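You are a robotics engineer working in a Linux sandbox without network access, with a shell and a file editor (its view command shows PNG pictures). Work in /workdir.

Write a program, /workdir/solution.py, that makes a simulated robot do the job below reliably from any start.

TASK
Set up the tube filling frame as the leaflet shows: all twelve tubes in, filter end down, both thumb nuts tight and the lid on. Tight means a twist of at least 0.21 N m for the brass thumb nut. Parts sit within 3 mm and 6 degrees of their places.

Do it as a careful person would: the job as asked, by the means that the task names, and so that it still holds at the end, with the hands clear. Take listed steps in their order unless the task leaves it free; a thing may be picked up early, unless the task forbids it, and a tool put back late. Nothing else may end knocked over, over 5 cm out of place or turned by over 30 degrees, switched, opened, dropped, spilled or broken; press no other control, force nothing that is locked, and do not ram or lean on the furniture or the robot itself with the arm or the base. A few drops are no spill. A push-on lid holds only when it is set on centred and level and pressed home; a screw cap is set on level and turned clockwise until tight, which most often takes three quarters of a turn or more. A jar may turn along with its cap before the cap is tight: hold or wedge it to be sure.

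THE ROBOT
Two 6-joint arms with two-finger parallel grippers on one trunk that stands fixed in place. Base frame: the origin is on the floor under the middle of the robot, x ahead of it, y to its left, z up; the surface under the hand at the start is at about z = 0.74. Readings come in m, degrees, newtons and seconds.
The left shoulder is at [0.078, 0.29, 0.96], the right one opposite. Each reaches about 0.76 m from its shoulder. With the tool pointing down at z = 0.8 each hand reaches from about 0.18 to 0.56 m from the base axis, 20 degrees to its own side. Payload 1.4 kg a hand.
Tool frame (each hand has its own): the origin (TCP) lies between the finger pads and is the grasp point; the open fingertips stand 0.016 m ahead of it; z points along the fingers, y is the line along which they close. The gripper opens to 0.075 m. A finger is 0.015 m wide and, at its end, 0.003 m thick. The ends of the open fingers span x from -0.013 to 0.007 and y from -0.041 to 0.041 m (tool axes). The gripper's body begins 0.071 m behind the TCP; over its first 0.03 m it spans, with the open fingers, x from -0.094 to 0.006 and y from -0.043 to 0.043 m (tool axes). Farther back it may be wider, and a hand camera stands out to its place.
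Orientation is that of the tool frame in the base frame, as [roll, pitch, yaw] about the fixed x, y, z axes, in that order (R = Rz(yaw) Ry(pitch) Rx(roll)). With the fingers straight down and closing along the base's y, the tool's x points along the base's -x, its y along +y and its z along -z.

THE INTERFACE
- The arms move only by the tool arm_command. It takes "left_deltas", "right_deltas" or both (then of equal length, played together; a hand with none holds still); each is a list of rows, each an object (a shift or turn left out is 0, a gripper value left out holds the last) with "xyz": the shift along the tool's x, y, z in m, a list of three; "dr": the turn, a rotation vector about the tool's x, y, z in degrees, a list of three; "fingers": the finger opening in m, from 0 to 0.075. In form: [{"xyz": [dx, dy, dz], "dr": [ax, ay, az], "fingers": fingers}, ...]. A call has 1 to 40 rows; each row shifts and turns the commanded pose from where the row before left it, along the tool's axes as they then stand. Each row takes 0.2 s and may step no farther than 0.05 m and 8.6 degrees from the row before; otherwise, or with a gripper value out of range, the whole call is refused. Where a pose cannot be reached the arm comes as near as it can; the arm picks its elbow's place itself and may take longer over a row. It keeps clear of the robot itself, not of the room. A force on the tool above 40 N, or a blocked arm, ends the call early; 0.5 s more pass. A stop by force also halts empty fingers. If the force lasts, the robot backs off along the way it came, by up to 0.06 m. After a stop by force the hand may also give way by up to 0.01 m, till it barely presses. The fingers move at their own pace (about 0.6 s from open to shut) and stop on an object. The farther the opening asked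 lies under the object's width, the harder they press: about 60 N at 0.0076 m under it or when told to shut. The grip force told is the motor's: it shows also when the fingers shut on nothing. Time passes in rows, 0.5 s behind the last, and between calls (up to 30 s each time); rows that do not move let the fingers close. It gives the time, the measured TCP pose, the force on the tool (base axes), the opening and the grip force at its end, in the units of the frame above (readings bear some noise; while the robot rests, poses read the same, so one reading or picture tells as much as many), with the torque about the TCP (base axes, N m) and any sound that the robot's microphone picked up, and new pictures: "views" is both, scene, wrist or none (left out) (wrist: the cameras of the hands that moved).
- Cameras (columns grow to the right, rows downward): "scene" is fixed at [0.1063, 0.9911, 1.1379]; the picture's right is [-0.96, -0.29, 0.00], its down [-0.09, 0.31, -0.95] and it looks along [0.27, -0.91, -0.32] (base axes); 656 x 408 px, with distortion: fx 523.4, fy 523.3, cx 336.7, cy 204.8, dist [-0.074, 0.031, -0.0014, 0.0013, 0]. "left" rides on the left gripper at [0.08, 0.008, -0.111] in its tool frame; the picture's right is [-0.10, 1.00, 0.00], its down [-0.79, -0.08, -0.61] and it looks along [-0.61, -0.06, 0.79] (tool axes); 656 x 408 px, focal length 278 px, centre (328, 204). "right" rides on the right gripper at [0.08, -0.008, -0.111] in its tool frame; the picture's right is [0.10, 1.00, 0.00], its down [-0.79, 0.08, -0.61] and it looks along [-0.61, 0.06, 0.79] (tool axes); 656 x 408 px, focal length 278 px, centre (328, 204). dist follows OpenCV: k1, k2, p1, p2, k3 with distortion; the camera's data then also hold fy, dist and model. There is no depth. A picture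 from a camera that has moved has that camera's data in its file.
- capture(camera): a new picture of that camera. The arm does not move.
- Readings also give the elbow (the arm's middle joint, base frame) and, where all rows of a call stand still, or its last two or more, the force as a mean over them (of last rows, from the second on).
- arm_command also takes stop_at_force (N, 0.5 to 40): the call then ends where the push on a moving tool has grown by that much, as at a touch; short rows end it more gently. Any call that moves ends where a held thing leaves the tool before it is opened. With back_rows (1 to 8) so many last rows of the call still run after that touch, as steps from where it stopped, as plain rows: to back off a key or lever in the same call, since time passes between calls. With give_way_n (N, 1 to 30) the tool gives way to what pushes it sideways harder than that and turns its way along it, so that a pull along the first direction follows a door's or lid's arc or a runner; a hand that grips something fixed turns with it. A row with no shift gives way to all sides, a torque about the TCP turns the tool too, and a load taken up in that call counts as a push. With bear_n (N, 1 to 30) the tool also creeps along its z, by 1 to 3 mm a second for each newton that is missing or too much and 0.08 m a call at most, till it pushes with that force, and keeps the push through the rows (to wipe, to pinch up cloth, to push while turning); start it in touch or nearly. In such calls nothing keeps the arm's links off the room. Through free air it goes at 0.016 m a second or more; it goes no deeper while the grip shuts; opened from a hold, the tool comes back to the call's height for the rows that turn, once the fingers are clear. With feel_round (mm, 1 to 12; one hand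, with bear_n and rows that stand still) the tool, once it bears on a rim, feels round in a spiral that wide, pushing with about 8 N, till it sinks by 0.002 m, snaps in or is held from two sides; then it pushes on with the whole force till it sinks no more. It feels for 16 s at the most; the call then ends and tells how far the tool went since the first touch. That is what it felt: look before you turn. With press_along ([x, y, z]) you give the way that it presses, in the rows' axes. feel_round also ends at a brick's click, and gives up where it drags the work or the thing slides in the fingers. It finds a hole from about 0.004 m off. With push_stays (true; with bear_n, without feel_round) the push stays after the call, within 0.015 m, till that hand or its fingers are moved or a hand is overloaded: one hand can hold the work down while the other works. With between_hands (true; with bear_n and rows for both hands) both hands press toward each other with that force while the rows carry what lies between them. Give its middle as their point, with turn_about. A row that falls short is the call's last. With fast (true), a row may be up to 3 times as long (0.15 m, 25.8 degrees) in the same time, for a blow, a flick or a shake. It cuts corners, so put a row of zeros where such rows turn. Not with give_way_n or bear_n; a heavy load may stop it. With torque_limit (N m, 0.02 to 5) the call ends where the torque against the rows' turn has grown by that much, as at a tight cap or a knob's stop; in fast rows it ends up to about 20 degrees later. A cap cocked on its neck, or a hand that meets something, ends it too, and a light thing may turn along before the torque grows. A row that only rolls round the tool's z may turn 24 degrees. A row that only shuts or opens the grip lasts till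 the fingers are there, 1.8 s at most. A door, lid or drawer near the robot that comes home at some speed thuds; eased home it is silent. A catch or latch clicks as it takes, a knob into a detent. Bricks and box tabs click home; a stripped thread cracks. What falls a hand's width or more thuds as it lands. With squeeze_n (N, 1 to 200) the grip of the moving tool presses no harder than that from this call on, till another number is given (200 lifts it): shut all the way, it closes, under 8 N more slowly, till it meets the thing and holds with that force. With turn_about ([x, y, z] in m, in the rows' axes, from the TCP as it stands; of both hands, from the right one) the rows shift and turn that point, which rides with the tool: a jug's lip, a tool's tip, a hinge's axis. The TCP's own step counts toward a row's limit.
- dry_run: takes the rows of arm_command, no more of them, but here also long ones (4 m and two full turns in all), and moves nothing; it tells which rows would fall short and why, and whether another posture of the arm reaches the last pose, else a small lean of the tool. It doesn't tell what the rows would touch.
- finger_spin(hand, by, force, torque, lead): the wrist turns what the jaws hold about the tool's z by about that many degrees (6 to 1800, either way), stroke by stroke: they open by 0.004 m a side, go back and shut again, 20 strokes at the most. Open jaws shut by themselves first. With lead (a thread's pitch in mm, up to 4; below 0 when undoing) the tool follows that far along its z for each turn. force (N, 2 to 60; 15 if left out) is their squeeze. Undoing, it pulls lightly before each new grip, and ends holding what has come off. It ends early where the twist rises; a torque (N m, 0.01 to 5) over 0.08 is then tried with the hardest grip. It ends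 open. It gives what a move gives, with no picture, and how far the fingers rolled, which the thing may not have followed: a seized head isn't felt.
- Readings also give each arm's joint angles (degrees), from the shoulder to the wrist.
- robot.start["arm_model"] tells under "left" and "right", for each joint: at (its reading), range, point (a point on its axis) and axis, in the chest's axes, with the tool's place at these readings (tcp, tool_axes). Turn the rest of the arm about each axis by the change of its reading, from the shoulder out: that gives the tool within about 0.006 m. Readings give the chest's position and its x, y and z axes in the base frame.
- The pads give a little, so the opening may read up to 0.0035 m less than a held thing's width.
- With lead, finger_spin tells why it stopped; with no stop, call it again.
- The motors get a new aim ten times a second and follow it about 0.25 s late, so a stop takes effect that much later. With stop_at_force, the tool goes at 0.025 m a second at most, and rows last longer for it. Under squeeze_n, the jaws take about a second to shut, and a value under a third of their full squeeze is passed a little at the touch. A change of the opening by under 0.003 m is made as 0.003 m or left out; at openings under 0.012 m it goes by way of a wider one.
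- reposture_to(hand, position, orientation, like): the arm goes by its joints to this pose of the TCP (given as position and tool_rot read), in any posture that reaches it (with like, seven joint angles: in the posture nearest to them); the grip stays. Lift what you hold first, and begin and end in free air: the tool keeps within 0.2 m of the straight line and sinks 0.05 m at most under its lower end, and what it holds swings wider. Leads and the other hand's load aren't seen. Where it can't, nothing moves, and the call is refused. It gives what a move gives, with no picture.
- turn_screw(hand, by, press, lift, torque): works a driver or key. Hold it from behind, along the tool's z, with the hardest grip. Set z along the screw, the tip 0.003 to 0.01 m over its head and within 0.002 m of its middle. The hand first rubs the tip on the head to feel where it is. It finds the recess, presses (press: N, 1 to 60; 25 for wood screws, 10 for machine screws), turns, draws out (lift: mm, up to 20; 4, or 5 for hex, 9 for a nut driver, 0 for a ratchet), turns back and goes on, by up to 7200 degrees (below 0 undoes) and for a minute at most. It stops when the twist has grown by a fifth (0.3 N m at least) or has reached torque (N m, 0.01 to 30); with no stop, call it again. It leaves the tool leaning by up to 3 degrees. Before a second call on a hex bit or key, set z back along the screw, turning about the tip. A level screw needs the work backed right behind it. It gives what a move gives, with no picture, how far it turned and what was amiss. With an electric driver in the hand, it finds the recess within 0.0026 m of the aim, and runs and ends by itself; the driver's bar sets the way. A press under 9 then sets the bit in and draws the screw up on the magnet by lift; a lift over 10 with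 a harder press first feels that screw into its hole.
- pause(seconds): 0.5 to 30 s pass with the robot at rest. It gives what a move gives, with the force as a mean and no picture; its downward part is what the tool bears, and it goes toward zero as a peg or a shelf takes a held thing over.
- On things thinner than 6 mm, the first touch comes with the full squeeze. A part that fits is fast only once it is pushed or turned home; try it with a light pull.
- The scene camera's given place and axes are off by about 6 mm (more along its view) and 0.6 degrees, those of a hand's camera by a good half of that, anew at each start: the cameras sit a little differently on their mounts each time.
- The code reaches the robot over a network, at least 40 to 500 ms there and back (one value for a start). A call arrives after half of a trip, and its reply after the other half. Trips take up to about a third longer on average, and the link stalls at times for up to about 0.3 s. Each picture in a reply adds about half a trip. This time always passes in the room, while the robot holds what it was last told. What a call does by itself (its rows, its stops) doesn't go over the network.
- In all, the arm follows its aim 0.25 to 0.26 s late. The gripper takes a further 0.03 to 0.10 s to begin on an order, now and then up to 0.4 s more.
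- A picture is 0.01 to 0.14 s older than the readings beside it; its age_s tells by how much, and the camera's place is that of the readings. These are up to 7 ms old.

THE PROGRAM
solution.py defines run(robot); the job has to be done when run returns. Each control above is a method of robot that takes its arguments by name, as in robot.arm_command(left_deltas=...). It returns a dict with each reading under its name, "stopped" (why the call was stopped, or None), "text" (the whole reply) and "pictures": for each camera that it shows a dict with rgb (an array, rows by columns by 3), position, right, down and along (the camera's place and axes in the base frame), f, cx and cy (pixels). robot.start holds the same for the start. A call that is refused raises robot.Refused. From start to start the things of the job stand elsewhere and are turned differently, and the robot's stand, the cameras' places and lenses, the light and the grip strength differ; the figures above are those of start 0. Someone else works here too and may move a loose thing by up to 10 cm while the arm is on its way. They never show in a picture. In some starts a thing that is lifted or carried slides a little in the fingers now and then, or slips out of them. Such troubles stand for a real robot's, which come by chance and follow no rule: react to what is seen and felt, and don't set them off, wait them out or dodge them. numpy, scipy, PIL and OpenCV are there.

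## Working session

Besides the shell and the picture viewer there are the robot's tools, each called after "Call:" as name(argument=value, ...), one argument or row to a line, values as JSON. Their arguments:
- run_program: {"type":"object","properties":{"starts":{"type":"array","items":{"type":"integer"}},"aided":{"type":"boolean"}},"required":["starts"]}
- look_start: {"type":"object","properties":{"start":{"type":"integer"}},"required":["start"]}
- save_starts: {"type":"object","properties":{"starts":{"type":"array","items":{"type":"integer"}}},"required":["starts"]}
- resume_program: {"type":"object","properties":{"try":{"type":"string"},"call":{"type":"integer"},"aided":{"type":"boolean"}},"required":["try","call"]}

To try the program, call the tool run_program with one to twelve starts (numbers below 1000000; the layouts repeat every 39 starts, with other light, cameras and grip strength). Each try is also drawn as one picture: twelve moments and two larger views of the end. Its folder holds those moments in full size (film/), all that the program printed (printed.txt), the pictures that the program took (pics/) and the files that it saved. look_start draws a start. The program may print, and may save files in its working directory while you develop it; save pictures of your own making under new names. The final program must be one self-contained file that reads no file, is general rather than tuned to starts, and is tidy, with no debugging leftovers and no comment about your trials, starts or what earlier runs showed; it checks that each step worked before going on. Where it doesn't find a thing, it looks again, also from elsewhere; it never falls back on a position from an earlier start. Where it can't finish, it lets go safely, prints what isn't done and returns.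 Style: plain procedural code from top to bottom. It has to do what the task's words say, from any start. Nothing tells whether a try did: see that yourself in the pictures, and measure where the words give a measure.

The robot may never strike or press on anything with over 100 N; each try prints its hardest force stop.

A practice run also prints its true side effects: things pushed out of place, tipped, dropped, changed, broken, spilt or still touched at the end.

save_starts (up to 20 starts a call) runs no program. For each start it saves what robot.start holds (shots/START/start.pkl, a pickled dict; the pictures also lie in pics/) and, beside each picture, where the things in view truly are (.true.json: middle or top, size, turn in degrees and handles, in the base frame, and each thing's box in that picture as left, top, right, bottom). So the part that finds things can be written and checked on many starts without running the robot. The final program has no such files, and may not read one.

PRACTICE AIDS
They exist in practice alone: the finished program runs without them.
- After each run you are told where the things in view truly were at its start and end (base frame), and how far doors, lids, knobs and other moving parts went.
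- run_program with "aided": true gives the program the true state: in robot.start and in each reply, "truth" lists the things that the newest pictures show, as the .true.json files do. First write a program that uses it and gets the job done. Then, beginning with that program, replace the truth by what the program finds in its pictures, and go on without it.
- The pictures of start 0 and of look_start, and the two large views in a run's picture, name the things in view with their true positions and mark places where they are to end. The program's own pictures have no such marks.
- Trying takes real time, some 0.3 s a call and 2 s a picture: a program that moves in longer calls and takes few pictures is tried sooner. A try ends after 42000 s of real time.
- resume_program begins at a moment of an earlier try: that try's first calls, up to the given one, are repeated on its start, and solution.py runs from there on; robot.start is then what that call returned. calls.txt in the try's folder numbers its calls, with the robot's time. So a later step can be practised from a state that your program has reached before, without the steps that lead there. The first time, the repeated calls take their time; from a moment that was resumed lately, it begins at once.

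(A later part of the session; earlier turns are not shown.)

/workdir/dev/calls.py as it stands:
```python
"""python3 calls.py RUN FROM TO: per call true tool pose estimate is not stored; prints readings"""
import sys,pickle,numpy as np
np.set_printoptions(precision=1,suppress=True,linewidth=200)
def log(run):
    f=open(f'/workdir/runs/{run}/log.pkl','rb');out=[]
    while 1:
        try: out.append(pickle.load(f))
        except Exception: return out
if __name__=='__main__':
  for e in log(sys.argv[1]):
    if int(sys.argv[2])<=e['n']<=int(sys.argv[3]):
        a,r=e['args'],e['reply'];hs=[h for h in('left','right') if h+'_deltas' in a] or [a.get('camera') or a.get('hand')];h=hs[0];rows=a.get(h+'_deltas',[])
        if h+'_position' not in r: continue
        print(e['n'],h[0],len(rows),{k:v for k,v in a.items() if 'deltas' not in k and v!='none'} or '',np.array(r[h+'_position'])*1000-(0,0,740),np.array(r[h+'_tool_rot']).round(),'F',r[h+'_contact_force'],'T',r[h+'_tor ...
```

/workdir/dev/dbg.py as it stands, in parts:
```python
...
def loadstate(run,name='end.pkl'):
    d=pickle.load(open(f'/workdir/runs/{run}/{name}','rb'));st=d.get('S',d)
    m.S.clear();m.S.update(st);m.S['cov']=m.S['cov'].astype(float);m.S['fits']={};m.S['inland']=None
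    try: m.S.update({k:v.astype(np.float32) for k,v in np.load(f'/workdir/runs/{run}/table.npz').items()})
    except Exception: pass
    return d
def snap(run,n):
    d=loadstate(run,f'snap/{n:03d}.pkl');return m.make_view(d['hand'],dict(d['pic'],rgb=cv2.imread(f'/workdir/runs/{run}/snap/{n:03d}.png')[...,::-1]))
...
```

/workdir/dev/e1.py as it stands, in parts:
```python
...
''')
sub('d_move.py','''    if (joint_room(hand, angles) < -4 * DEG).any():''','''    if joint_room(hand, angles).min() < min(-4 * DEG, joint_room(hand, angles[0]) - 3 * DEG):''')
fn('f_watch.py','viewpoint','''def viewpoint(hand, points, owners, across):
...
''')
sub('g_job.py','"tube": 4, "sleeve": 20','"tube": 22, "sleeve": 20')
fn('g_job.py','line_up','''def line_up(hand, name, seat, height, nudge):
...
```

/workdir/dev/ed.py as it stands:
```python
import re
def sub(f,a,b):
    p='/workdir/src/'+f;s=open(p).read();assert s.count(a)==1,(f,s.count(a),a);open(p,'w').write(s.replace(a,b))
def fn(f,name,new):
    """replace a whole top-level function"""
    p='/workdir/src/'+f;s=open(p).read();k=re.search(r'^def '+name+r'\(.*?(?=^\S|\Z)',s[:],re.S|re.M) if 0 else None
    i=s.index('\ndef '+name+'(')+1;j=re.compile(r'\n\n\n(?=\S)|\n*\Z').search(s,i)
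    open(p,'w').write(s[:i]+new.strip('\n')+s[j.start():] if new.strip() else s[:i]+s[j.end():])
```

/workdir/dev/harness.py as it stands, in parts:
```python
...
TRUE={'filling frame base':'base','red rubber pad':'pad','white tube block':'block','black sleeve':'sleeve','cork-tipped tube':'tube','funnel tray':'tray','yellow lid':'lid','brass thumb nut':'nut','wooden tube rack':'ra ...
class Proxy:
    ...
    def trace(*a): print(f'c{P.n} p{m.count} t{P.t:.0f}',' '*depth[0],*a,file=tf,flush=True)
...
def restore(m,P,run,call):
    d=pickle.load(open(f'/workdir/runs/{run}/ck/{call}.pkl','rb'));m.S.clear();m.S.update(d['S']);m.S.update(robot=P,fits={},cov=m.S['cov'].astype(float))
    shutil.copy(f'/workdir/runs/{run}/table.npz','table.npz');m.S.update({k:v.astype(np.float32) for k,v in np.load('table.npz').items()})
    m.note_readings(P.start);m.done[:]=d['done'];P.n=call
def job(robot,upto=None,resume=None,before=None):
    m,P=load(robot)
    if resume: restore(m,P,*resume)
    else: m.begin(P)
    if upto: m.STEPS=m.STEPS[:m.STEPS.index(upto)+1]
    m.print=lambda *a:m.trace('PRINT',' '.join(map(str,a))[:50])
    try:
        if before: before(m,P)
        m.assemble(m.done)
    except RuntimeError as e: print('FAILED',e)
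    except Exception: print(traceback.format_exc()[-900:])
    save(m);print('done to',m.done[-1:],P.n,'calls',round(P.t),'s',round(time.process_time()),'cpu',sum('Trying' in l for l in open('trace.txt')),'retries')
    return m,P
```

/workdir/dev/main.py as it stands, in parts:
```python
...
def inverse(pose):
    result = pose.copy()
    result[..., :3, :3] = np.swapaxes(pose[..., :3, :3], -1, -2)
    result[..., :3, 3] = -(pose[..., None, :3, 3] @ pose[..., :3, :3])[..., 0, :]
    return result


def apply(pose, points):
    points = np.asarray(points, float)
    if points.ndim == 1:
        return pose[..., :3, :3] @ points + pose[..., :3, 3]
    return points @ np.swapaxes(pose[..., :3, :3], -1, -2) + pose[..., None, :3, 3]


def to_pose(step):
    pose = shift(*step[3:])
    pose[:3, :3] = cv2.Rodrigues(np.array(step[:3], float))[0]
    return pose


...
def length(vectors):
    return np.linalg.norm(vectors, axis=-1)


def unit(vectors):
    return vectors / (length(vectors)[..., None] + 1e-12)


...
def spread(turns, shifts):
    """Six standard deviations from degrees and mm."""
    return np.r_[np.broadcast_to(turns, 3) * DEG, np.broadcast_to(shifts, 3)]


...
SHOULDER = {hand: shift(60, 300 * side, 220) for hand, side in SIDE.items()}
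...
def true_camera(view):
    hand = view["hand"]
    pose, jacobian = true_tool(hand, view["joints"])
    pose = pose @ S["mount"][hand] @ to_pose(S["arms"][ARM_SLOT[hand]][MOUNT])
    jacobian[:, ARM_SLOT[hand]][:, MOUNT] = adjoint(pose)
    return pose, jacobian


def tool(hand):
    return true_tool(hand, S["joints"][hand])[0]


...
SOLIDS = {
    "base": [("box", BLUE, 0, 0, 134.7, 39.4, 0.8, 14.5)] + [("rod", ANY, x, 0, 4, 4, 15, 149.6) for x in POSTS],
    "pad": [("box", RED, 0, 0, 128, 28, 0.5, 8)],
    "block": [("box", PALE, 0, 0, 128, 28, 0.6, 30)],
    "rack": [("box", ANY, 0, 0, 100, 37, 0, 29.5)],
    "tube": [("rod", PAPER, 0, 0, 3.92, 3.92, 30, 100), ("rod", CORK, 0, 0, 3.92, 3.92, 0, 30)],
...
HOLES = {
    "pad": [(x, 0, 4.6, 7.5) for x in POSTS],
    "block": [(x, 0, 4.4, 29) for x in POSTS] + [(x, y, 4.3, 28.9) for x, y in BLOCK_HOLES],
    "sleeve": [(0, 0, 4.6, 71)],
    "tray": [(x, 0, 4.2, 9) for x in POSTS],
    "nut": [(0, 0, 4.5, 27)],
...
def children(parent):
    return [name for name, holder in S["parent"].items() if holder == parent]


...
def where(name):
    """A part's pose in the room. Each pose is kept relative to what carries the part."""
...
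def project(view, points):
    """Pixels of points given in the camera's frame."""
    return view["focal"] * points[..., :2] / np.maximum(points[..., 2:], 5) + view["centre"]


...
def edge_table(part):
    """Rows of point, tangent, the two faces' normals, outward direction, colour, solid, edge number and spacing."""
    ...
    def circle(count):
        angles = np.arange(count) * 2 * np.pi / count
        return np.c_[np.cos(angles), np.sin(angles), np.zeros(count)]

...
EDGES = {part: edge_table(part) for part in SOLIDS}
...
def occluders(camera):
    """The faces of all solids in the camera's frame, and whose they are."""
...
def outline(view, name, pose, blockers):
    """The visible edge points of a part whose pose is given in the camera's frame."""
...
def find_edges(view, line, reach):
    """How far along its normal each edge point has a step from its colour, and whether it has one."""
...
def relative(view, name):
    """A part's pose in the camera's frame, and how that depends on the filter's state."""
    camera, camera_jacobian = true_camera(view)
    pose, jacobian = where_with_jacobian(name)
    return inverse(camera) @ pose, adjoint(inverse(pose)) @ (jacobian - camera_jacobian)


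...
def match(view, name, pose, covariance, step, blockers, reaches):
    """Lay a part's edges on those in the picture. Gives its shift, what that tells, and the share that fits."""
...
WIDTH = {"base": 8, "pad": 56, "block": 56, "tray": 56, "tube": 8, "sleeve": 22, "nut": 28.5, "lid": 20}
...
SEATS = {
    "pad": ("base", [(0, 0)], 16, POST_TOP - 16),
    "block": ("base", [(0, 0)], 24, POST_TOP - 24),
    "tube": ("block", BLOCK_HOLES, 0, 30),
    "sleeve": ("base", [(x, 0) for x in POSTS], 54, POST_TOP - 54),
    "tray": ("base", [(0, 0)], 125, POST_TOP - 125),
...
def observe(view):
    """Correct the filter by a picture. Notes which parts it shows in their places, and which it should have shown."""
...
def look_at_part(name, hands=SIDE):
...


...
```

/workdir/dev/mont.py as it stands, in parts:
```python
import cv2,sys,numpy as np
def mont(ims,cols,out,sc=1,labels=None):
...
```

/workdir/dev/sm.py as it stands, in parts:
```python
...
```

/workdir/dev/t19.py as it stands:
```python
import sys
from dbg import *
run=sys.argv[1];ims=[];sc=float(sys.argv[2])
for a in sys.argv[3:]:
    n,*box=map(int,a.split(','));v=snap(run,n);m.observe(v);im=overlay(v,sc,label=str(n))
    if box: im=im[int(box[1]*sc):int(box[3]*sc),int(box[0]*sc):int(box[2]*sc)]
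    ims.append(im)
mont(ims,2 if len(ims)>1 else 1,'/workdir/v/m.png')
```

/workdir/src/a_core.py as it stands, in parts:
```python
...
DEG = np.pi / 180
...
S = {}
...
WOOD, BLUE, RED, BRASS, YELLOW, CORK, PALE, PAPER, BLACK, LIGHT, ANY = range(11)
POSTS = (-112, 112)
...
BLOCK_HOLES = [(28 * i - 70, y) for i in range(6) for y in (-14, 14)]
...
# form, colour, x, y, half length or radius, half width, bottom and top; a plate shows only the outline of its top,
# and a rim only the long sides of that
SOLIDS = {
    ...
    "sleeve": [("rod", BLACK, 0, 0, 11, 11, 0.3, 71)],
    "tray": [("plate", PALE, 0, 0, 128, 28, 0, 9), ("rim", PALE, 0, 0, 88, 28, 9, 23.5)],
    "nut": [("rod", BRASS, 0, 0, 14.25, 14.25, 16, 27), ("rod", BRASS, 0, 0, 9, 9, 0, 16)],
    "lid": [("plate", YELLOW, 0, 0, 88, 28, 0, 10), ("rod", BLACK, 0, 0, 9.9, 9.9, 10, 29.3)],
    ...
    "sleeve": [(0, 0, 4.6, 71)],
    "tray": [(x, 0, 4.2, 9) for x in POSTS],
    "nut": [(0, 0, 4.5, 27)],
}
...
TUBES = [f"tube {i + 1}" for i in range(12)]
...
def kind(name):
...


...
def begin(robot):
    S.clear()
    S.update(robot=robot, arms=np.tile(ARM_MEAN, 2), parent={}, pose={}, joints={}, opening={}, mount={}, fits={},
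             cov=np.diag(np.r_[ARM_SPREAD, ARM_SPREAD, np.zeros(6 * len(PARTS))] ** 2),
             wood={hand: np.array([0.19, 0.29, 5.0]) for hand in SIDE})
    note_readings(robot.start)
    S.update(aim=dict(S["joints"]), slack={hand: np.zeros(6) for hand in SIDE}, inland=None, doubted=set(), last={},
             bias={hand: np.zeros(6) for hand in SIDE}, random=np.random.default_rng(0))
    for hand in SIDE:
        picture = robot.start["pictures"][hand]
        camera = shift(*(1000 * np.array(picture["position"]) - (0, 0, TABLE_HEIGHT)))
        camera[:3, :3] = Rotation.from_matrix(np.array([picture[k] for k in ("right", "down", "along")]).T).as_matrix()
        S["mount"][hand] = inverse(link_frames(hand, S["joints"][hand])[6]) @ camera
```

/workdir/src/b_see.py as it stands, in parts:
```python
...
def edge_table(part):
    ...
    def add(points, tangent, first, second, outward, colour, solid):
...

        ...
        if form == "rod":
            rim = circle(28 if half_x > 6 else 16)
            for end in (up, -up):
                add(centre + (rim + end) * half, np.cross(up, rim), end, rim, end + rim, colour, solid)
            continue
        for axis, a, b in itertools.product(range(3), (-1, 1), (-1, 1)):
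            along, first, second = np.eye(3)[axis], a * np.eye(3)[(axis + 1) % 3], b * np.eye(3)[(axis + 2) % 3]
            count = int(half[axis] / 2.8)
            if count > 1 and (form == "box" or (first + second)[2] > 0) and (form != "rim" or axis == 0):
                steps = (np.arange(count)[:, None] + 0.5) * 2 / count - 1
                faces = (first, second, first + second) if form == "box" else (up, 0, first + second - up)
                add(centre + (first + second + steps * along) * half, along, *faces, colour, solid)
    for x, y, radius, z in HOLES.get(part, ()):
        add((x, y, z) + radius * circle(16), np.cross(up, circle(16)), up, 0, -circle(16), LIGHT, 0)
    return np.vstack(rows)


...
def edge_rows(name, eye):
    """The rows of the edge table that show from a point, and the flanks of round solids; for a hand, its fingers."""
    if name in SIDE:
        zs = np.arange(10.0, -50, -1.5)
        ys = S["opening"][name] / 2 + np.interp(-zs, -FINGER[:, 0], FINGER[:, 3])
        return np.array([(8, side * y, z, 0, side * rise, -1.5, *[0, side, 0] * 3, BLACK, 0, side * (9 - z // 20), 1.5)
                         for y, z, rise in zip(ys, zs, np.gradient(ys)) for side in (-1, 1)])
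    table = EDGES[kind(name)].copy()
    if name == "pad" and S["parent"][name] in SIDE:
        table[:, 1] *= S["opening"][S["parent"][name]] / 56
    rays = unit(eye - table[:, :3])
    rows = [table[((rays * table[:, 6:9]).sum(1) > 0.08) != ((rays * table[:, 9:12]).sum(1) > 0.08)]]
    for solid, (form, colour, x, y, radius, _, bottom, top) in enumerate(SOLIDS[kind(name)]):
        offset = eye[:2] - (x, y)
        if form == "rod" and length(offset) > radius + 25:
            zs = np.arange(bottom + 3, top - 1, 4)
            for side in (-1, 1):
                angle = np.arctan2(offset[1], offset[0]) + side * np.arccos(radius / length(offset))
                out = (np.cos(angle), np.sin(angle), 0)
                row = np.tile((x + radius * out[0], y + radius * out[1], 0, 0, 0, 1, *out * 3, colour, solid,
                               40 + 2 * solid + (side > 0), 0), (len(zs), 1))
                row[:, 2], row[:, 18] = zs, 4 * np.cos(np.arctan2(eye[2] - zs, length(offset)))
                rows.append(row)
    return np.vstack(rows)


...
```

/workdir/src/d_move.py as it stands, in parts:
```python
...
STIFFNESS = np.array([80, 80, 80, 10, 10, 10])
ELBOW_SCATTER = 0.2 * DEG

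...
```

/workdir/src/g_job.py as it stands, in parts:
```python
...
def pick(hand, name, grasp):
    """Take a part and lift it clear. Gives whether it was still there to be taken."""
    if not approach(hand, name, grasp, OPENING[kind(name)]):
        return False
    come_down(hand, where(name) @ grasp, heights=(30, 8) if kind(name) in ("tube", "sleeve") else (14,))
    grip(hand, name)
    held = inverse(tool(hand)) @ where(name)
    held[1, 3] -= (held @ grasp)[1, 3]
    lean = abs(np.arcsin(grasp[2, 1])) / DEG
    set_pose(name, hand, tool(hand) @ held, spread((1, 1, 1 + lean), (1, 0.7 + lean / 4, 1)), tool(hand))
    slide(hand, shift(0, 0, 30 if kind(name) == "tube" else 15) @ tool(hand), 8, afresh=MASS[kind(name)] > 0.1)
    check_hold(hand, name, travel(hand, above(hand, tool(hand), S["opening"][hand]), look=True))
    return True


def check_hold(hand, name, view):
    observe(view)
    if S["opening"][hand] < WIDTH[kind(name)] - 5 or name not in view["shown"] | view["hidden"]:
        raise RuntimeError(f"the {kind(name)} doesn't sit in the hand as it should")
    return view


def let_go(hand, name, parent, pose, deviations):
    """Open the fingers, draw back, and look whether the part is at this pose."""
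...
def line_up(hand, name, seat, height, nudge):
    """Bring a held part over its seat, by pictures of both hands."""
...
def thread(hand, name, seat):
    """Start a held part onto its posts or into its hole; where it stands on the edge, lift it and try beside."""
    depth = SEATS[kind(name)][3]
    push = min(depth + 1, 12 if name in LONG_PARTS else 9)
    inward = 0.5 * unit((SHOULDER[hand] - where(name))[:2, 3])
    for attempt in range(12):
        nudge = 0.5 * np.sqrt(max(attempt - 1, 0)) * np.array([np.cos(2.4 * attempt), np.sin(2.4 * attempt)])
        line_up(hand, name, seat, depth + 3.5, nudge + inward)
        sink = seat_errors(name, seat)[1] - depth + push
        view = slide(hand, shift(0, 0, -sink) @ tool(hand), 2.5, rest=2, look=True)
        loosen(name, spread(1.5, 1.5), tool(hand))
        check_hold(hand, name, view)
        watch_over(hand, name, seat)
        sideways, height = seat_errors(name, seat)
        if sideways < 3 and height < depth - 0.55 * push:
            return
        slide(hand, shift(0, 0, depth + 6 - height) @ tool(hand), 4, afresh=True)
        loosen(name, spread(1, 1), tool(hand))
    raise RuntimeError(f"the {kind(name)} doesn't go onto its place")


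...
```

View /workdir/runs/030_start23/film.png

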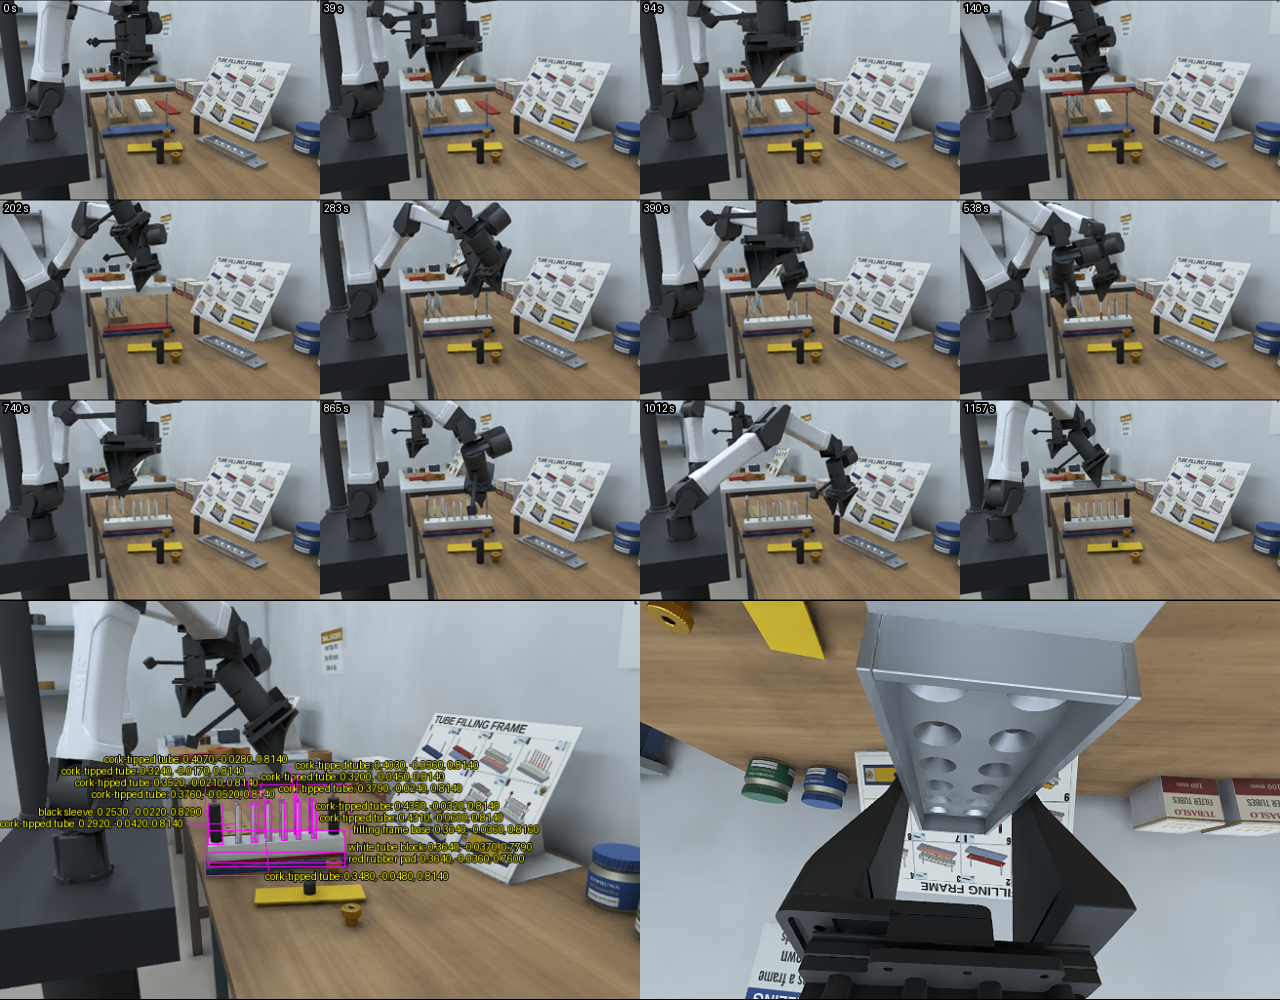

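```bash
cd /workdir/dev; cat > t32.py <<'E'
"""tube attempts: true tip relative to the hole before and after each push (radial, tangential, z), from truth"""
import sys,re
from dbg import *
from calls import log
from harness import TRUE
run=sys.argv[1];L={e['n']:e for e in log(run)}
for l in open(f'/workdir/runs/{run}/trace.txt'):
    w=l.split()
    if w[3]=='persist': print(' '.join(w[5:]))
    if w[3]=='err' and w[4]=='tube':
        p=int(w[1][1:]);d=loadstate(run,f'snap/{p:03d}.pkl');h=[h for h in m.SIDE if m.children(h)][0];n=m.children(h)[0]
        if locals().get('lastp')==p: continue
        lastp=p;c=int(w[0][1:]);tr=None
        for k in range(c,c-3,-1):
            tr=tr or L[k]['reply'].get('truth')
        T=np.array([t['centre'] for t in tr if TRUE.get(t['name'])=='tube'])*1000-(0,0,740);B=[t for t in tr if TRUE.get(t['name'])=='block']
        tilt=np.degrees(np.arccos(-m.tool(h)[2,2]))
        s=''
        if B and len(T):
            off=np.array(B[0]['centre'])*1000-(0,0,740)-m.apply(m.where('block'),(0,0,15));e=m.apply(m.where(n),(0,0,50));t=T[m.length(T-off-e).argmin()]-off
            rad=m.unit((m.where(n)-m.SHOULDER[h])[:3,3]*(1,1,0));Bm=np.array([rad,np.cross((0,0,1),rad),(0,0,1)]);s=f'est-true {(Bm@(e-t)).round(1)} axis {(Bm@m.where(n)[:3,2]/m.DEG)[:2].round(1)}'
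        print('  ',w[0],w[1],' '.join(w[5:]).split('side')[0],'Fz',w[-1],s,f'tilt {tilt:.0f}')
E
python3 t32.py 030_start23 | head -70; python3 t19.py 030_start23 1 207 208 209 212
```

```text
tube 12
   c107 p7 [ 0.2 -0.5 3.8]  Fz 0.9] est-true [0.3 1.4 0.1] axis [ 0.4 -0.2] tilt 22
   c109 p9 [-2.8 -1. -4.6]  Fz 12.8] est-true [-1.5  0.8 -3.4] axis [ 1.  -0.1] tilt 22
   c126 p13 [-0.4 -0.3 3.4]  Fz -1.7] est-true [0.3 1.1 0.8] axis [-0.3 -0.1] tilt 23
   c128 p15 [-2.5 -0.8 -3.7]  Fz 12.6] est-true [-1.3  1.1 -2.6] axis [0.2 0.1] tilt 23
   c142 p19 [-0.6 0. 3. ]  Fz 0.9] est-true [0.  0.8 0.8] axis [0.2 0.1] tilt 23
   c144 p21 [ 0.7 -0.1 -9.4]  Fz 0.1] est-true [-0.8  1.1 -0. ] axis [0.3 0.1] tilt 23
tube 10
   c174 p29 [-0.6 0.6 3.4]  Fz -0.1] est-true [ 0.   0.9 -1.8] axis [ 0.3 -0.2] tilt 16
   c176 p31 [-0.3 0.3 -5.5]  Fz 0.6] est-true [ 0.   1.3 -1.4] axis [ 0.2 -0.3] tilt 15
tube 8
   c199 p38 [-0.5 0.7 3.4]  Fz ] est-true [ 0.3  0.5 -0.9] axis [ 0.3 -0.2] tilt 15
   c201 p40 [-0.9 0.5 -0.7]  Fz ] est-true [ 0.9  0.9 -1.8] axis [-1.9 -1.1] tilt 15
   c207 p43 [-0.7 -0.1 3.3]  Fz -1.4] est-true [-0.2  1.  -0.6] axis [0.9 0.2] tilt 14
   c209 p45 [-1.3 0.2 -0.9]  Fz 14.8] est-true [-0.4  1.  -1.8] axis [-0.8 -0.4] tilt 14
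   c222 p49 [-1.1 0.1 2.6]  Fz -0.5] est-true [0.  0.7 0.1] axis [0.2 0.1] tilt 15
   c224 p51 [-1.4 -0.4 -0.7]  Fz ] est-true [ 0.1  1.2 -1.4] axis [-1.4 -0.6] tilt 15
   c235 p55 [-0.3 0.6 3.1]  Fz -1.6] est-true [0.4 1.7 1.1] axis [0.5 0.1] tilt 16
   c237 p57 [ 0.5 0.4 -9.1]  Fz 1.3] est-true [-0.3  0.6  0.1] axis [0.5 0.1] tilt 16
tube 6
   c256 p64 [-0.2 -0.3 3.6]  Fz 1.1] est-true [-0.6  0.8 -1.8] axis [0.6 0.2] tilt 16
   c258 p66 [-0.4 0.2 -5.9]  Fz 1.3] est-true [ 0.1  0.7 -1.9] axis [ 0.5 -0.4] tilt 16
tube 11
   c285 p75 [ 0.2 -0.1 5. ]  Fz ] est-true [ 0.5  1.  -0.5] axis [-0.2 -0.6] tilt 16
   c287 p77 [-3.6 -0.2 -0.3]  Fz 15.2] est-true [-0.1  0.8 -0.7] axis [-0.5 -0.6] tilt 15
   c294 p79 [-1.2 -0.4 2.3]  Fz ] est-true [ 0.2  0.6 -1. ] axis [ 0.4 -0.4] tilt 15
   c296 p81 [-0.1 0.1 -8.2]  Fz 1.3] est-true [0.1 0.2 0.1] axis [ 0.4 -0.5] tilt 16
tube 9
   c313 p87 [-0.3 0.3 3.5]  Fz 0.7] est-true [-0.1  0.3 -0.6] axis [ 0.1 -0.2] tilt 16
   c315 p89 [-0.4 0.2 -9.1]  Fz 2.1] est-true [-0.1  0.1 -0.1] axis [ 0.3 -0.2] tilt 15
tube 4
   c335 p96 [ 0.1 -0.5 4.1]  Fz 1.7] est-true [ 0.   0.6 -0.8] axis [0.3 0.2] tilt 15
   c337 p98 [ 0.2 0. -7.6]  Fz 1.4] est-true [ 0.9  0.4 -0.8] axis [0.2 0.2] tilt 15
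tube 7
   c356 p104 [-0.7 0.6 3.3]  Fz ] est-true [-0.1 -0.  -1. ] axis [ 0.4 -0.2] tilt 16
   c358 p106 [-2.7 1.4 -0.8]  Fz 14.6] est-true [ 0.7  0.7 -2.1] axis [-0.6 -1.1] tilt 16
   c373 p110 [-1.4 -0.2 3.1]  Fz 0.8] est-true [ 0.2  0.7 -1. ] axis [-0.3  0.2] tilt 17
   c375 p112 [-2.7 0.1 -1. ]  Fz ] est-true [ 0.1 -0.1 -1.2] axis [-0.4  0.2] tilt 17
   c380 p114 [-1.4 -0.4 2.7]  Fz -0.4] est-true [-0.4  0.4 -0.8] axis [-0.2  0.4] tilt 16
   c382 p116 [ 0.9 -0.1 -7.9]  Fz 2.6] est-true [ 0.8 -0.7 -1.2] axis [0.1 0.5] tilt 17
tube 5
   c403 p122 [-1.1 0. 3.4]  Fz -0.7] est-true [ 0.9  0.2 -0.9] axis [ 0.5 -0.2] tilt 15
   c405 p124 [-2.5 -0.1 -0. ]  Fz 14.6] est-true [ 1.5 -0.3 -1.5] axis [-1.1 -0.8] tilt 15
   c411 p127 [-1.3 0.3 3.3]  Fz ] est-true [ 1.4 -0.5  0.7] axis [ 0.8 -0.1] tilt 15
   c413 p129 [-3.1 0.2 -0.6]  Fz 15.9] est-true [ 1.2 -0.3 -0.7] axis [ 0.8 -0.2] tilt 16
   c429 p134 [-0.1 0.2 3.3]  Fz 0.1] est-true [ 1.3 -0.4  0. ] axis [0.4 0.8] tilt 17
   c431 p136 [-4.1 0.6 -0.4]  Fz 12.3] est-true [ 1.5 -0.4 -1. ] axis [0.4 0.5] tilt 17
   c446 p140 [-1.6 0.6 3.5]  Fz 0.2] est-true [ 1.3  0.8 -0.8] axis [-0.3  0.2] tilt 18
   c448 p142 [-2.7 0.6 -0.6]  Fz ] est-true [ 1.1 -0.3 -1.1] axis [-0.6 -0. ] tilt 18
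   c452 p144 [-1.7 -0.5 2.9]  Fz ] est-true [ 1.4 -0.6 -0.6] axis [-0.8 -0. ] tilt 18
   c454 p146 [-1.5 -0.6 -0.3]  Fz 14.5] est-true [ 1.6 -0.5 -1.8] axis [-2.1 -0.7] tilt 18
   c468 p151 [0.7 0.8 3.8]  Fz -0.3] est-true [ 0.9 -1.3 -0. ] axis [-0.2  0.5] tilt 20
   c470 p153 [-0.7 2.3 -0.5]  Fz 12.9] est-true [ 0.8 -0.3 -0.9] axis [-0.3  0. ] tilt 20
   c480 p156 [-2.2 0.1 3.2]  Fz -0.8] est-true [1.1 0.5 0.9] axis [-0.1  0.1] tilt 21
   c482 p158 [-2.1 0.3 -0.3]  Fz 13.3] est-true [ 1.  -0.1 -0.6] axis [-0.5 -0.1] tilt 21
   c490 p160 [ 0.7 -0.5 3.5]  Fz -0.8] est-true [ 0.7  0.2 -0.4] axis [-0.2  0.1] tilt 21
   c492 p162 [ 0.9 -0.1 -7.4]  Fz 1.1] est-true [ 0.5 -0.2 -0.4] axis [-0.1  0. ] tilt 22
tube 2
   c510 p168 [-1.2 0.2 2.4]  Fz 0.2] est-true [ 0.  -1.1 -0.7] axis [ 0.9 -0.3] tilt 15
   c512 p170 [ 0. -0.3 -7.9]  Fz 1.5] est-true [-1.  -1.  -0.3] axis [ 0.6 -0.4] tilt 15
tube 3
   c529 p176 [ 0.3 -0. 4.5]  Fz 0.3] est-true [-0.9 -0.6 -1.2] axis [ 0.4 -0. ] tilt 15
   c531 p178 [ 0.5 -0. -8. ]  Fz ] est-true [-0.6 -0.   0.1] axis [ 0.4 -0. ] tilt 15
tube 1
   c550 p184 [-0.4 -0.4 3.2]  Fz 0.4] est-true [-1.8 -1.2 -0.2] axis [ 0.7 -0.3] tilt 15
   c552 p186 [-0.5 -0.4 -8.3]  Fz 2.5] est-true [-1.2 -1.1 -0.3] axis [ 0.9 -0.3] tilt 15
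sleeve 1
sleeve 2
tray
```

View /workdir/v/m.png

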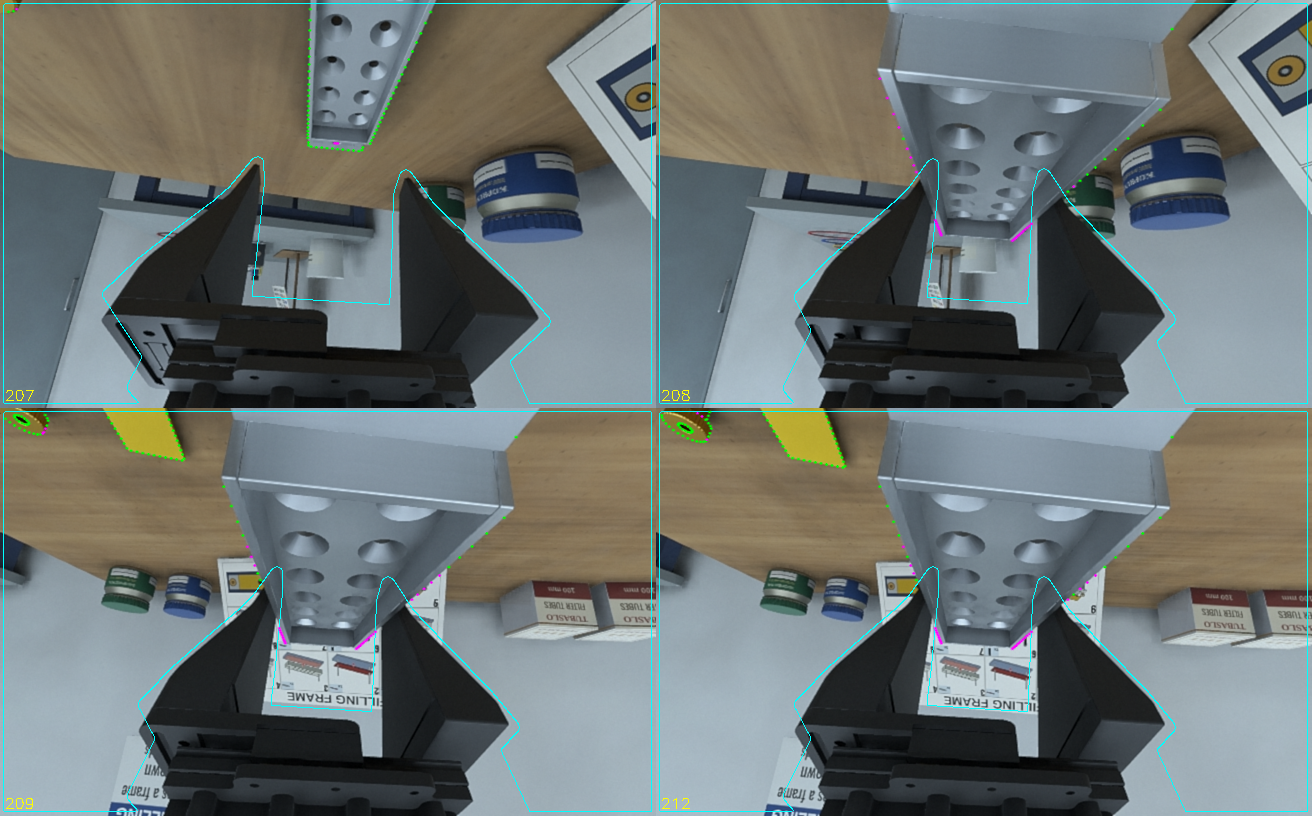

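```bash
cd /workdir/dev; cat > t33.py <<'E'
from dbg import *
ims=[]
for n,box,sc in((208,(200,0,530,250),3),(207,(280,0,450,160),4)):
    v=snap('030_start23',n)
    if n==207: m.observe(v)
    T=m.inverse(m.true_camera(v)[0])@m.where('tray');print(m.inverse(T)[:3,3])
    im=cv2.resize(v['rgb'].astype(np.uint8)[...,::-1],None,fx=sc,fy=sc,interpolation=cv2.INTER_CUBIC)
    def dots(P,c):
        for u in m.project(v,m.apply(T,np.array(P,float))): cv2.circle(im,tuple(np.int32(((u+.5)*sc-.5)*8)),8,c,-1,cv2.LINE_AA,3)
    a=np.arange(20)*np.pi/10
    for x,y in m.BLOCK_HOLES: dots(np.c_[x+9.5*np.cos(a),y+9.5*np.sin(a),0*a+9],(0,0,255))
    for x in(-88,-85,85,88): dots([(x,y,23.5) for y in range(-28,29,4)],(0,255,0))
    for x in(-88,88): dots([(x,y,9) for y in range(-28,29,4)],(255,0,0))
    for y in(-28,-25,25,28): dots([(x,y,23.5) for x in range(-88,89,8)],(0,255,255))
    ims.append(im[box[1]*sc:box[3]*sc,box[0]*sc:box[2]*sc])
H=max(i.shape[0] for i in ims);cv2.imwrite('/workdir/v/m.png',np.hstack([np.pad(i,((0,H-i.shape[0]),(0,0),(0,0))) for i in ims]))
E
python3 t33.py
```

```text
[130.77   8.98  60.37]
[134.14  20.27 148.88]
```

View /workdir/v/m.png

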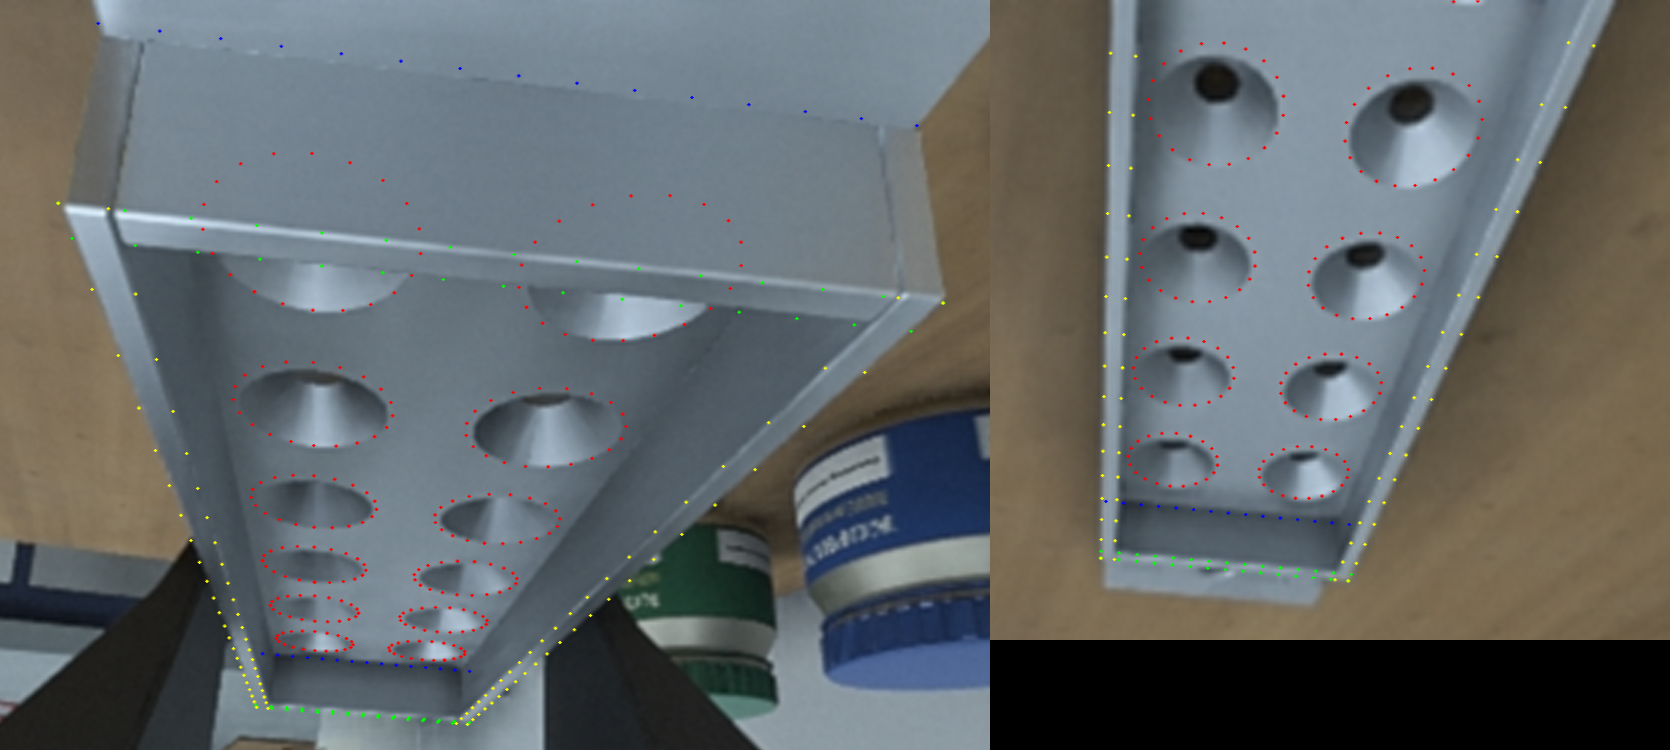

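```bash
cd /workdir/dev; cat > e2.py <<'E'
from ed import *
sub('a_core.py','''    "tray": [("plate", PALE, 0, 0, 128, 28, 0, 9), ("rim", PALE, 0, 0, 88, 28, 9, 23.5)],
''','''    "tray": [("plate", PALE, 0, 0, 128, 28, 0, 8.6)] + [("wall", PALE, 0, y, 88, 1.5, 9, 23.3) for y in (-26.5, 26.5)]
    + [("wall", ANY, x, 0, 1.5, 25, 9, 23.3) for x in (-86.5, 86.5)],
''')
sub('a_core.py','''# and a rim only the long sides of that''','''# and a wall only the outer side of that''')
sub('a_core.py','''    "tray": [(x, 0, 4.2, 9) for x in POSTS],
''','''    "tray": [(x, 0, 4.2, 8.6) for x in POSTS] + [(x, y, 8.9, 8.6) for x, y in BLOCK_HOLES],
''')
sub('b_see.py','''            if count > 1 and (form == "box" or (first + second)[2] > 0) and (form != "rim" or axis == 0):
''','''            outer = form != "wall" or (first + second)[:2] @ (x, y) > 0
            if count > 1 and outer and (form == "box" or (first + second)[2] > 0):
''')
sub('b_see.py','''        add((x, y, z) + radius * circle(16), np.cross(up, circle(16)), up, 0, -circle(16), LIGHT, 0)
''','''        add((x, y, z) + radius * circle(16), np.cross(up, circle(16)), up, 0, -circle(16), ANY if radius > 6 else LIGHT, 0)
''')
sub('b_see.py','''    rays = unit(eye - table[:, :3])
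''','''    if S["parent"][name] is not None:
        table[table[:, 15] == PALE, 15] = PAPER
    if name == "tray":
        table = table[(table[:, 15] != ANY) | (length(eye - table[:, :3]) < 200)]
    rays = unit(eye - table[:, :3])
''')
sub('g_job.py','''    inward = 0.5 * unit((SHOULDER[hand] - where(name))[:2, 3])
''','''    lead = S["lead"].setdefault((hand, kind(name)), 0.4 * unit((where(name) - SHOULDER[hand])[:2, 3]))
''')
sub('g_job.py','''        nudge = 0.5 * np.sqrt(max(attempt - 1, 0)) * np.array([np.cos(2.4 * attempt), np.sin(2.4 * attempt)])
        line_up(hand, name, seat, depth + 3.5, nudge + inward)
''','''        nudge = 0.4 * np.sqrt(max(attempt - 2, 0)) * np.array([np.cos(2.4 * attempt), np.sin(2.4 * attempt)])
        line_up(hand, name, seat, depth + 3.5, nudge + lead)
''')
sub('g_job.py','''        if sideways < 3 and height < depth - 0.55 * push:
            return
''','''        if sideways < 2.5 and height < depth - 0.55 * push:
            lead *= 0.9
            return
        lead[:] = np.clip(lead - 0.3 * (where(name) - where(SEATS[kind(name)][0]) @ seat)[:2, 3].clip(-2, 2), -1.5, 1.5)
''')
sub('a_core.py','''random=np.random.default_rng(0))''','''lead={}, random=np.random.default_rng(0))''')
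fn('g_job.py','check_hold','''def check_hold(hand, name, view):
    """Check by the opening and by a picture that a part is in the hand; in doubt, the other hand has a look."""
    if S["opening"][hand] < WIDTH[kind(name)] - 5:
        raise RuntimeError(f"the {kind(name)} has slipped out")
    if name not in observe(view)["shown"] | view["hidden"] and name not in look_at_part(name)["shown"]:
        raise RuntimeError(f"the {kind(name)} doesn't sit in the hand as it should")
    return view
''')
sub('d_move.py','ELBOW_SCATTER = 0.2 * DEG','ELBOW_SCATTER = 0.22 * DEG')
E
python3 e2.py; python3 -c "import build"; sed -i "s/m.S.update(robot=P,fits={},/m.S.setdefault('lead',{});m.S.update(robot=P,fits={},/" harness.py; cat t30.py; python3 t19.py 030_start23 1.5 207,200,0,530,250 208,200,0,530,250 209,200,0,530,250 212,200,0,530,250
```

```text
"""t30 RUN a b: shares per part, wrong ones by truth flagged"""
import sys,collections
from dbg import *
from calls import log
from harness import TRUE
MID=dict(base=75.5,pad=4,block=15,tube=50,sleeve=35.5)
stat=collections.defaultdict(list)
for run,a,b in zip(sys.argv[1::3],sys.argv[2::3],sys.argv[3::3]):
  for n in range(int(a),int(b)+1):
    v=snap(run,n)
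    for name in m.children('left')+m.children('right'): m.loosen(name,m.spread(.25,.25))
    sh=m.fit_all(v)
    for k,s in sh.items():
        if s is not None: stat[m.kind(k)+(' in '+str(m.S['parent'][k]) if m.kind(k)=='tube' else '')].append(s)
    print(run,n,{k:round(float(s),2) for k,s in sh.items() if s is not None and s<.6 and m.S['parent'][k]!='rack'})
for k,s in stat.items(): print(k,len(s),np.percentile(s,[5,15,50]))
```

View /workdir/v/m.png

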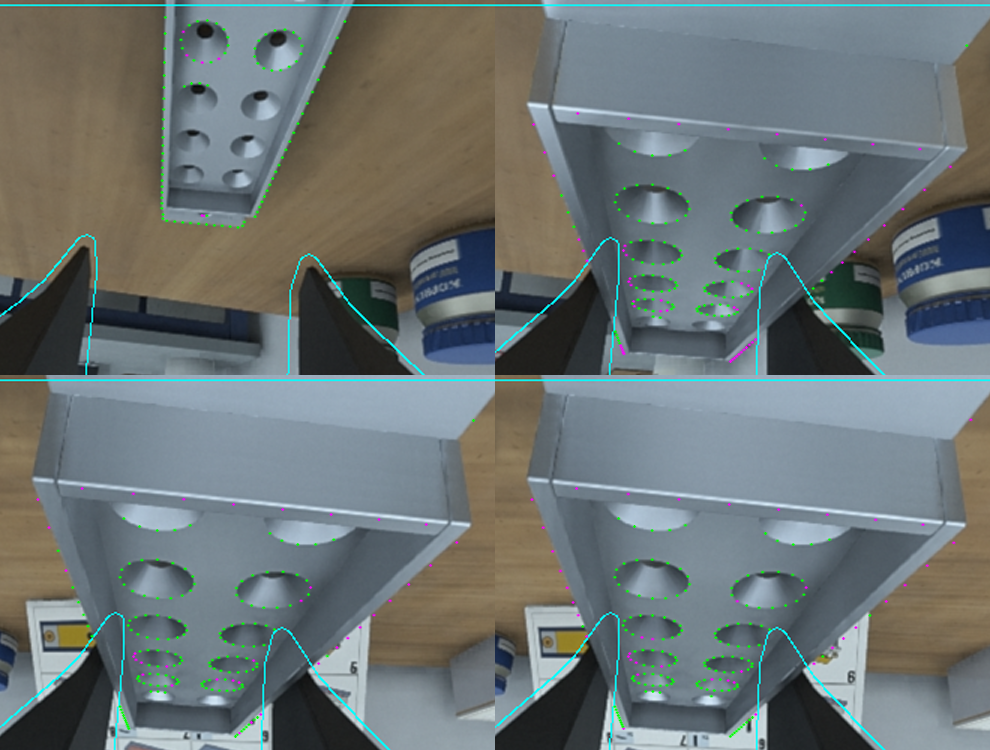

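```bash
cd /workdir/dev; cat > t34.py <<'E'
from dbg import *
from scipy.optimize import minimize
V=[]
for run,n in (('030_start23',207),('030_start23',208),('030_start23',209)):
    v=snap(run,n);m.observe(v);V.append((v,dict(m.S),m.relative(v,'tray')[0]))
def setg(p):
    top,hy,ex,fz,fr=p
    m.SOLIDS['tray']=[("plate",m.PALE,0,0,128,hy,0,fz)]+[("wall",m.PALE,0,y*(hy-1.5),88,1.5,9,top) for y in(-1,1)]+[("wall",m.ANY,x*(ex-1.5),0,1.5,25,9,top) for x in(-1,1)]
    m.HOLES['tray']=[(x,0,4.2,fz) for x in m.POSTS]+[(x,y,fr,fz) for x,y in m.BLOCK_HOLES];m.EDGES['tray']=m.edge_table('tray')
def cost(p,show=0):
    setg(p);c=0
    for v,S,T in V:
        m.S.update(S);B=m.occluders(m.true_camera(v)[0]);st,inf,sh=m.match(v,'tray',T,np.diag(m.spread(2,2)**2),np.zeros(6),B,(4,3,2,2))
        L=m.outline(v,'tray',T@m.to_pose(st),B);o,f=m.find_edges(v,L,3);c+=np.mean(np.where(f,np.minimum(o**2,1.5),1.5))
        if show: print(round(sh,2),st[:3]/m.DEG,st[3:],[(e,round(float(np.median(o[f&(L['edge']==e)])),1)) for e in np.unique(L['edge'])[:7] if (f&(L['edge']==e)).any()])
    return c
p=np.array([23.3,28,88,8.6,8.9]);cost(p,1)
for it in range(2):
  for i,g in enumerate([np.arange(22,24.1,.25),np.arange(27.4,28.3,.15),np.arange(86.5,89,.25),[8,8.3,8.6,9],np.arange(8.6,9.2,.1)]):
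    r=[cost(np.r_[p[:i],x,p[i+1:]]) for x in g];p[i]=g[np.argmin(r)]
    if it: print(i,np.round(r,2))
print(p);cost(p,1)
E
python3 t34.py
```

```text
0.97 [ 0.35 -0.24 -0.01] [0.06 0.06 0.01] [(np.int64(0), -0.3), (np.int64(1), -0.2), (np.int64(2), 0.0), (np.int64(4), -0.5), (np.int64(5), 0.0), (np.int64(15), 0.3), (np.int64(16), 0.0)]
0.5 [ 0.02 -0.2  -0.1 ] [0.72 0.08 0.28] [(np.int64(0), -1.7), (np.int64(4), -1.2), (np.int64(5), -1.3), (np.int64(7), 1.9), (np.int64(10), -0.0), (np.int64(11), 0.0), (np.int64(12), 0.1)]
0.79 [ 0.01 -0.   -0.  ] [-0.01  0.   -0.  ] [(np.int64(0), -0.6), (np.int64(4), -1.0), (np.int64(5), -0.7), (np.int64(7), 1.8), (np.int64(11), 0.2), (np.int64(12), 0.1), (np.int64(13), 0.2)]
0 [0.57 0.51 0.57 0.68 0.81 1.02 1.14 1.23 1.19]
1 [0.89 0.7  0.54 0.49 0.51 0.52 0.61]
2 [0.63 0.62 0.54 0.49 0.53 0.51 0.52 0.62 0.63 0.63]
3 [0.64 0.6  0.49 0.67]
4 [0.63 0.53 0.49 0.53 0.66 0.87]
[22.25 27.85 87.25  8.6   8.8 ]
0.97 [ 0.35 -0.33  0.01] [0.71 0.14 0.71] [(np.int64(0), -0.3), (np.int64(1), -0.1), (np.int64(2), -0.1), (np.int64(4), 0.0), (np.int64(5), 0.2), (np.int64(8), 1.9), (np.int64(14), 0.1)]
0.87 [ 0.07 -0.28 -0.07] [1.01 0.11 0.4 ] [(np.int64(0), -1.4), (np.int64(4), 0.1), (np.int64(5), 0.0), (np.int64(7), 0.1), (np.int64(10), 0.0), (np.int64(11), 0.1), (np.int64(12), 0.1)]
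0.91 [-0.04 -0.21  0.02] [0.81 0.05 0.32] [(np.int64(0), -1.5), (np.int64(4), 0.2), (np.int64(5), 0.2), (np.int64(7), 0.0), (np.int64(10), 0.1), (np.int64(11), 0.4), (np.int64(12), 0.1)]
```

```bash
cd /workdir/dev; cat > e3.py <<'E'
from ed import *
sub('a_core.py','''    "tray": [("plate", PALE, 0, 0, 128, 28, 0, 8.6)] + [("wall", PALE, 0, y, 88, 1.5, 9, 23.3) for y in (-26.5, 26.5)]
    + [("wall", ANY, x, 0, 1.5, 25, 9, 23.3) for x in (-86.5, 86.5)],
''','''    "tray": [("plate", PALE, 0, 0, 127.8, 27.6, 0, 8.5)]
    + [("wall", PALE, 0, y, 88, 1.4, 9, 22.4) for y in (-26.4, 26.4)]
    + [("wall", ANY, x, 0, 1.2, 25, 9, 22.4) for x in (-86.2, 86.2)],
''')
sub('a_core.py','(x, y, 8.9, 8.6)','(x, y, 8.8, 8.6)')
E
python3 e3.py; python3 -c "import build"; python3 - <<'E'
s=open('harness.py').read()
s=s.replace("def job(robot,upto=None,resume=None,before=None):","def job(robot,upto=None,resume=None,before=None,tubes=12):")
s=s.replace("    m.print=","    m.STEPS=[x for x in m.STEPS if x not in m.TUBES[tubes:]]\n    m.print=")
open('harness.py','w').write(s)
E
cat > ../solution.py <<'E'
import sys;sys.path.insert(0,'/workdir/dev')
import harness
def run(robot):
    harness.job(robot,resume=('029_start23',80),tubes=0)
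E
```

```text
(no output)
```

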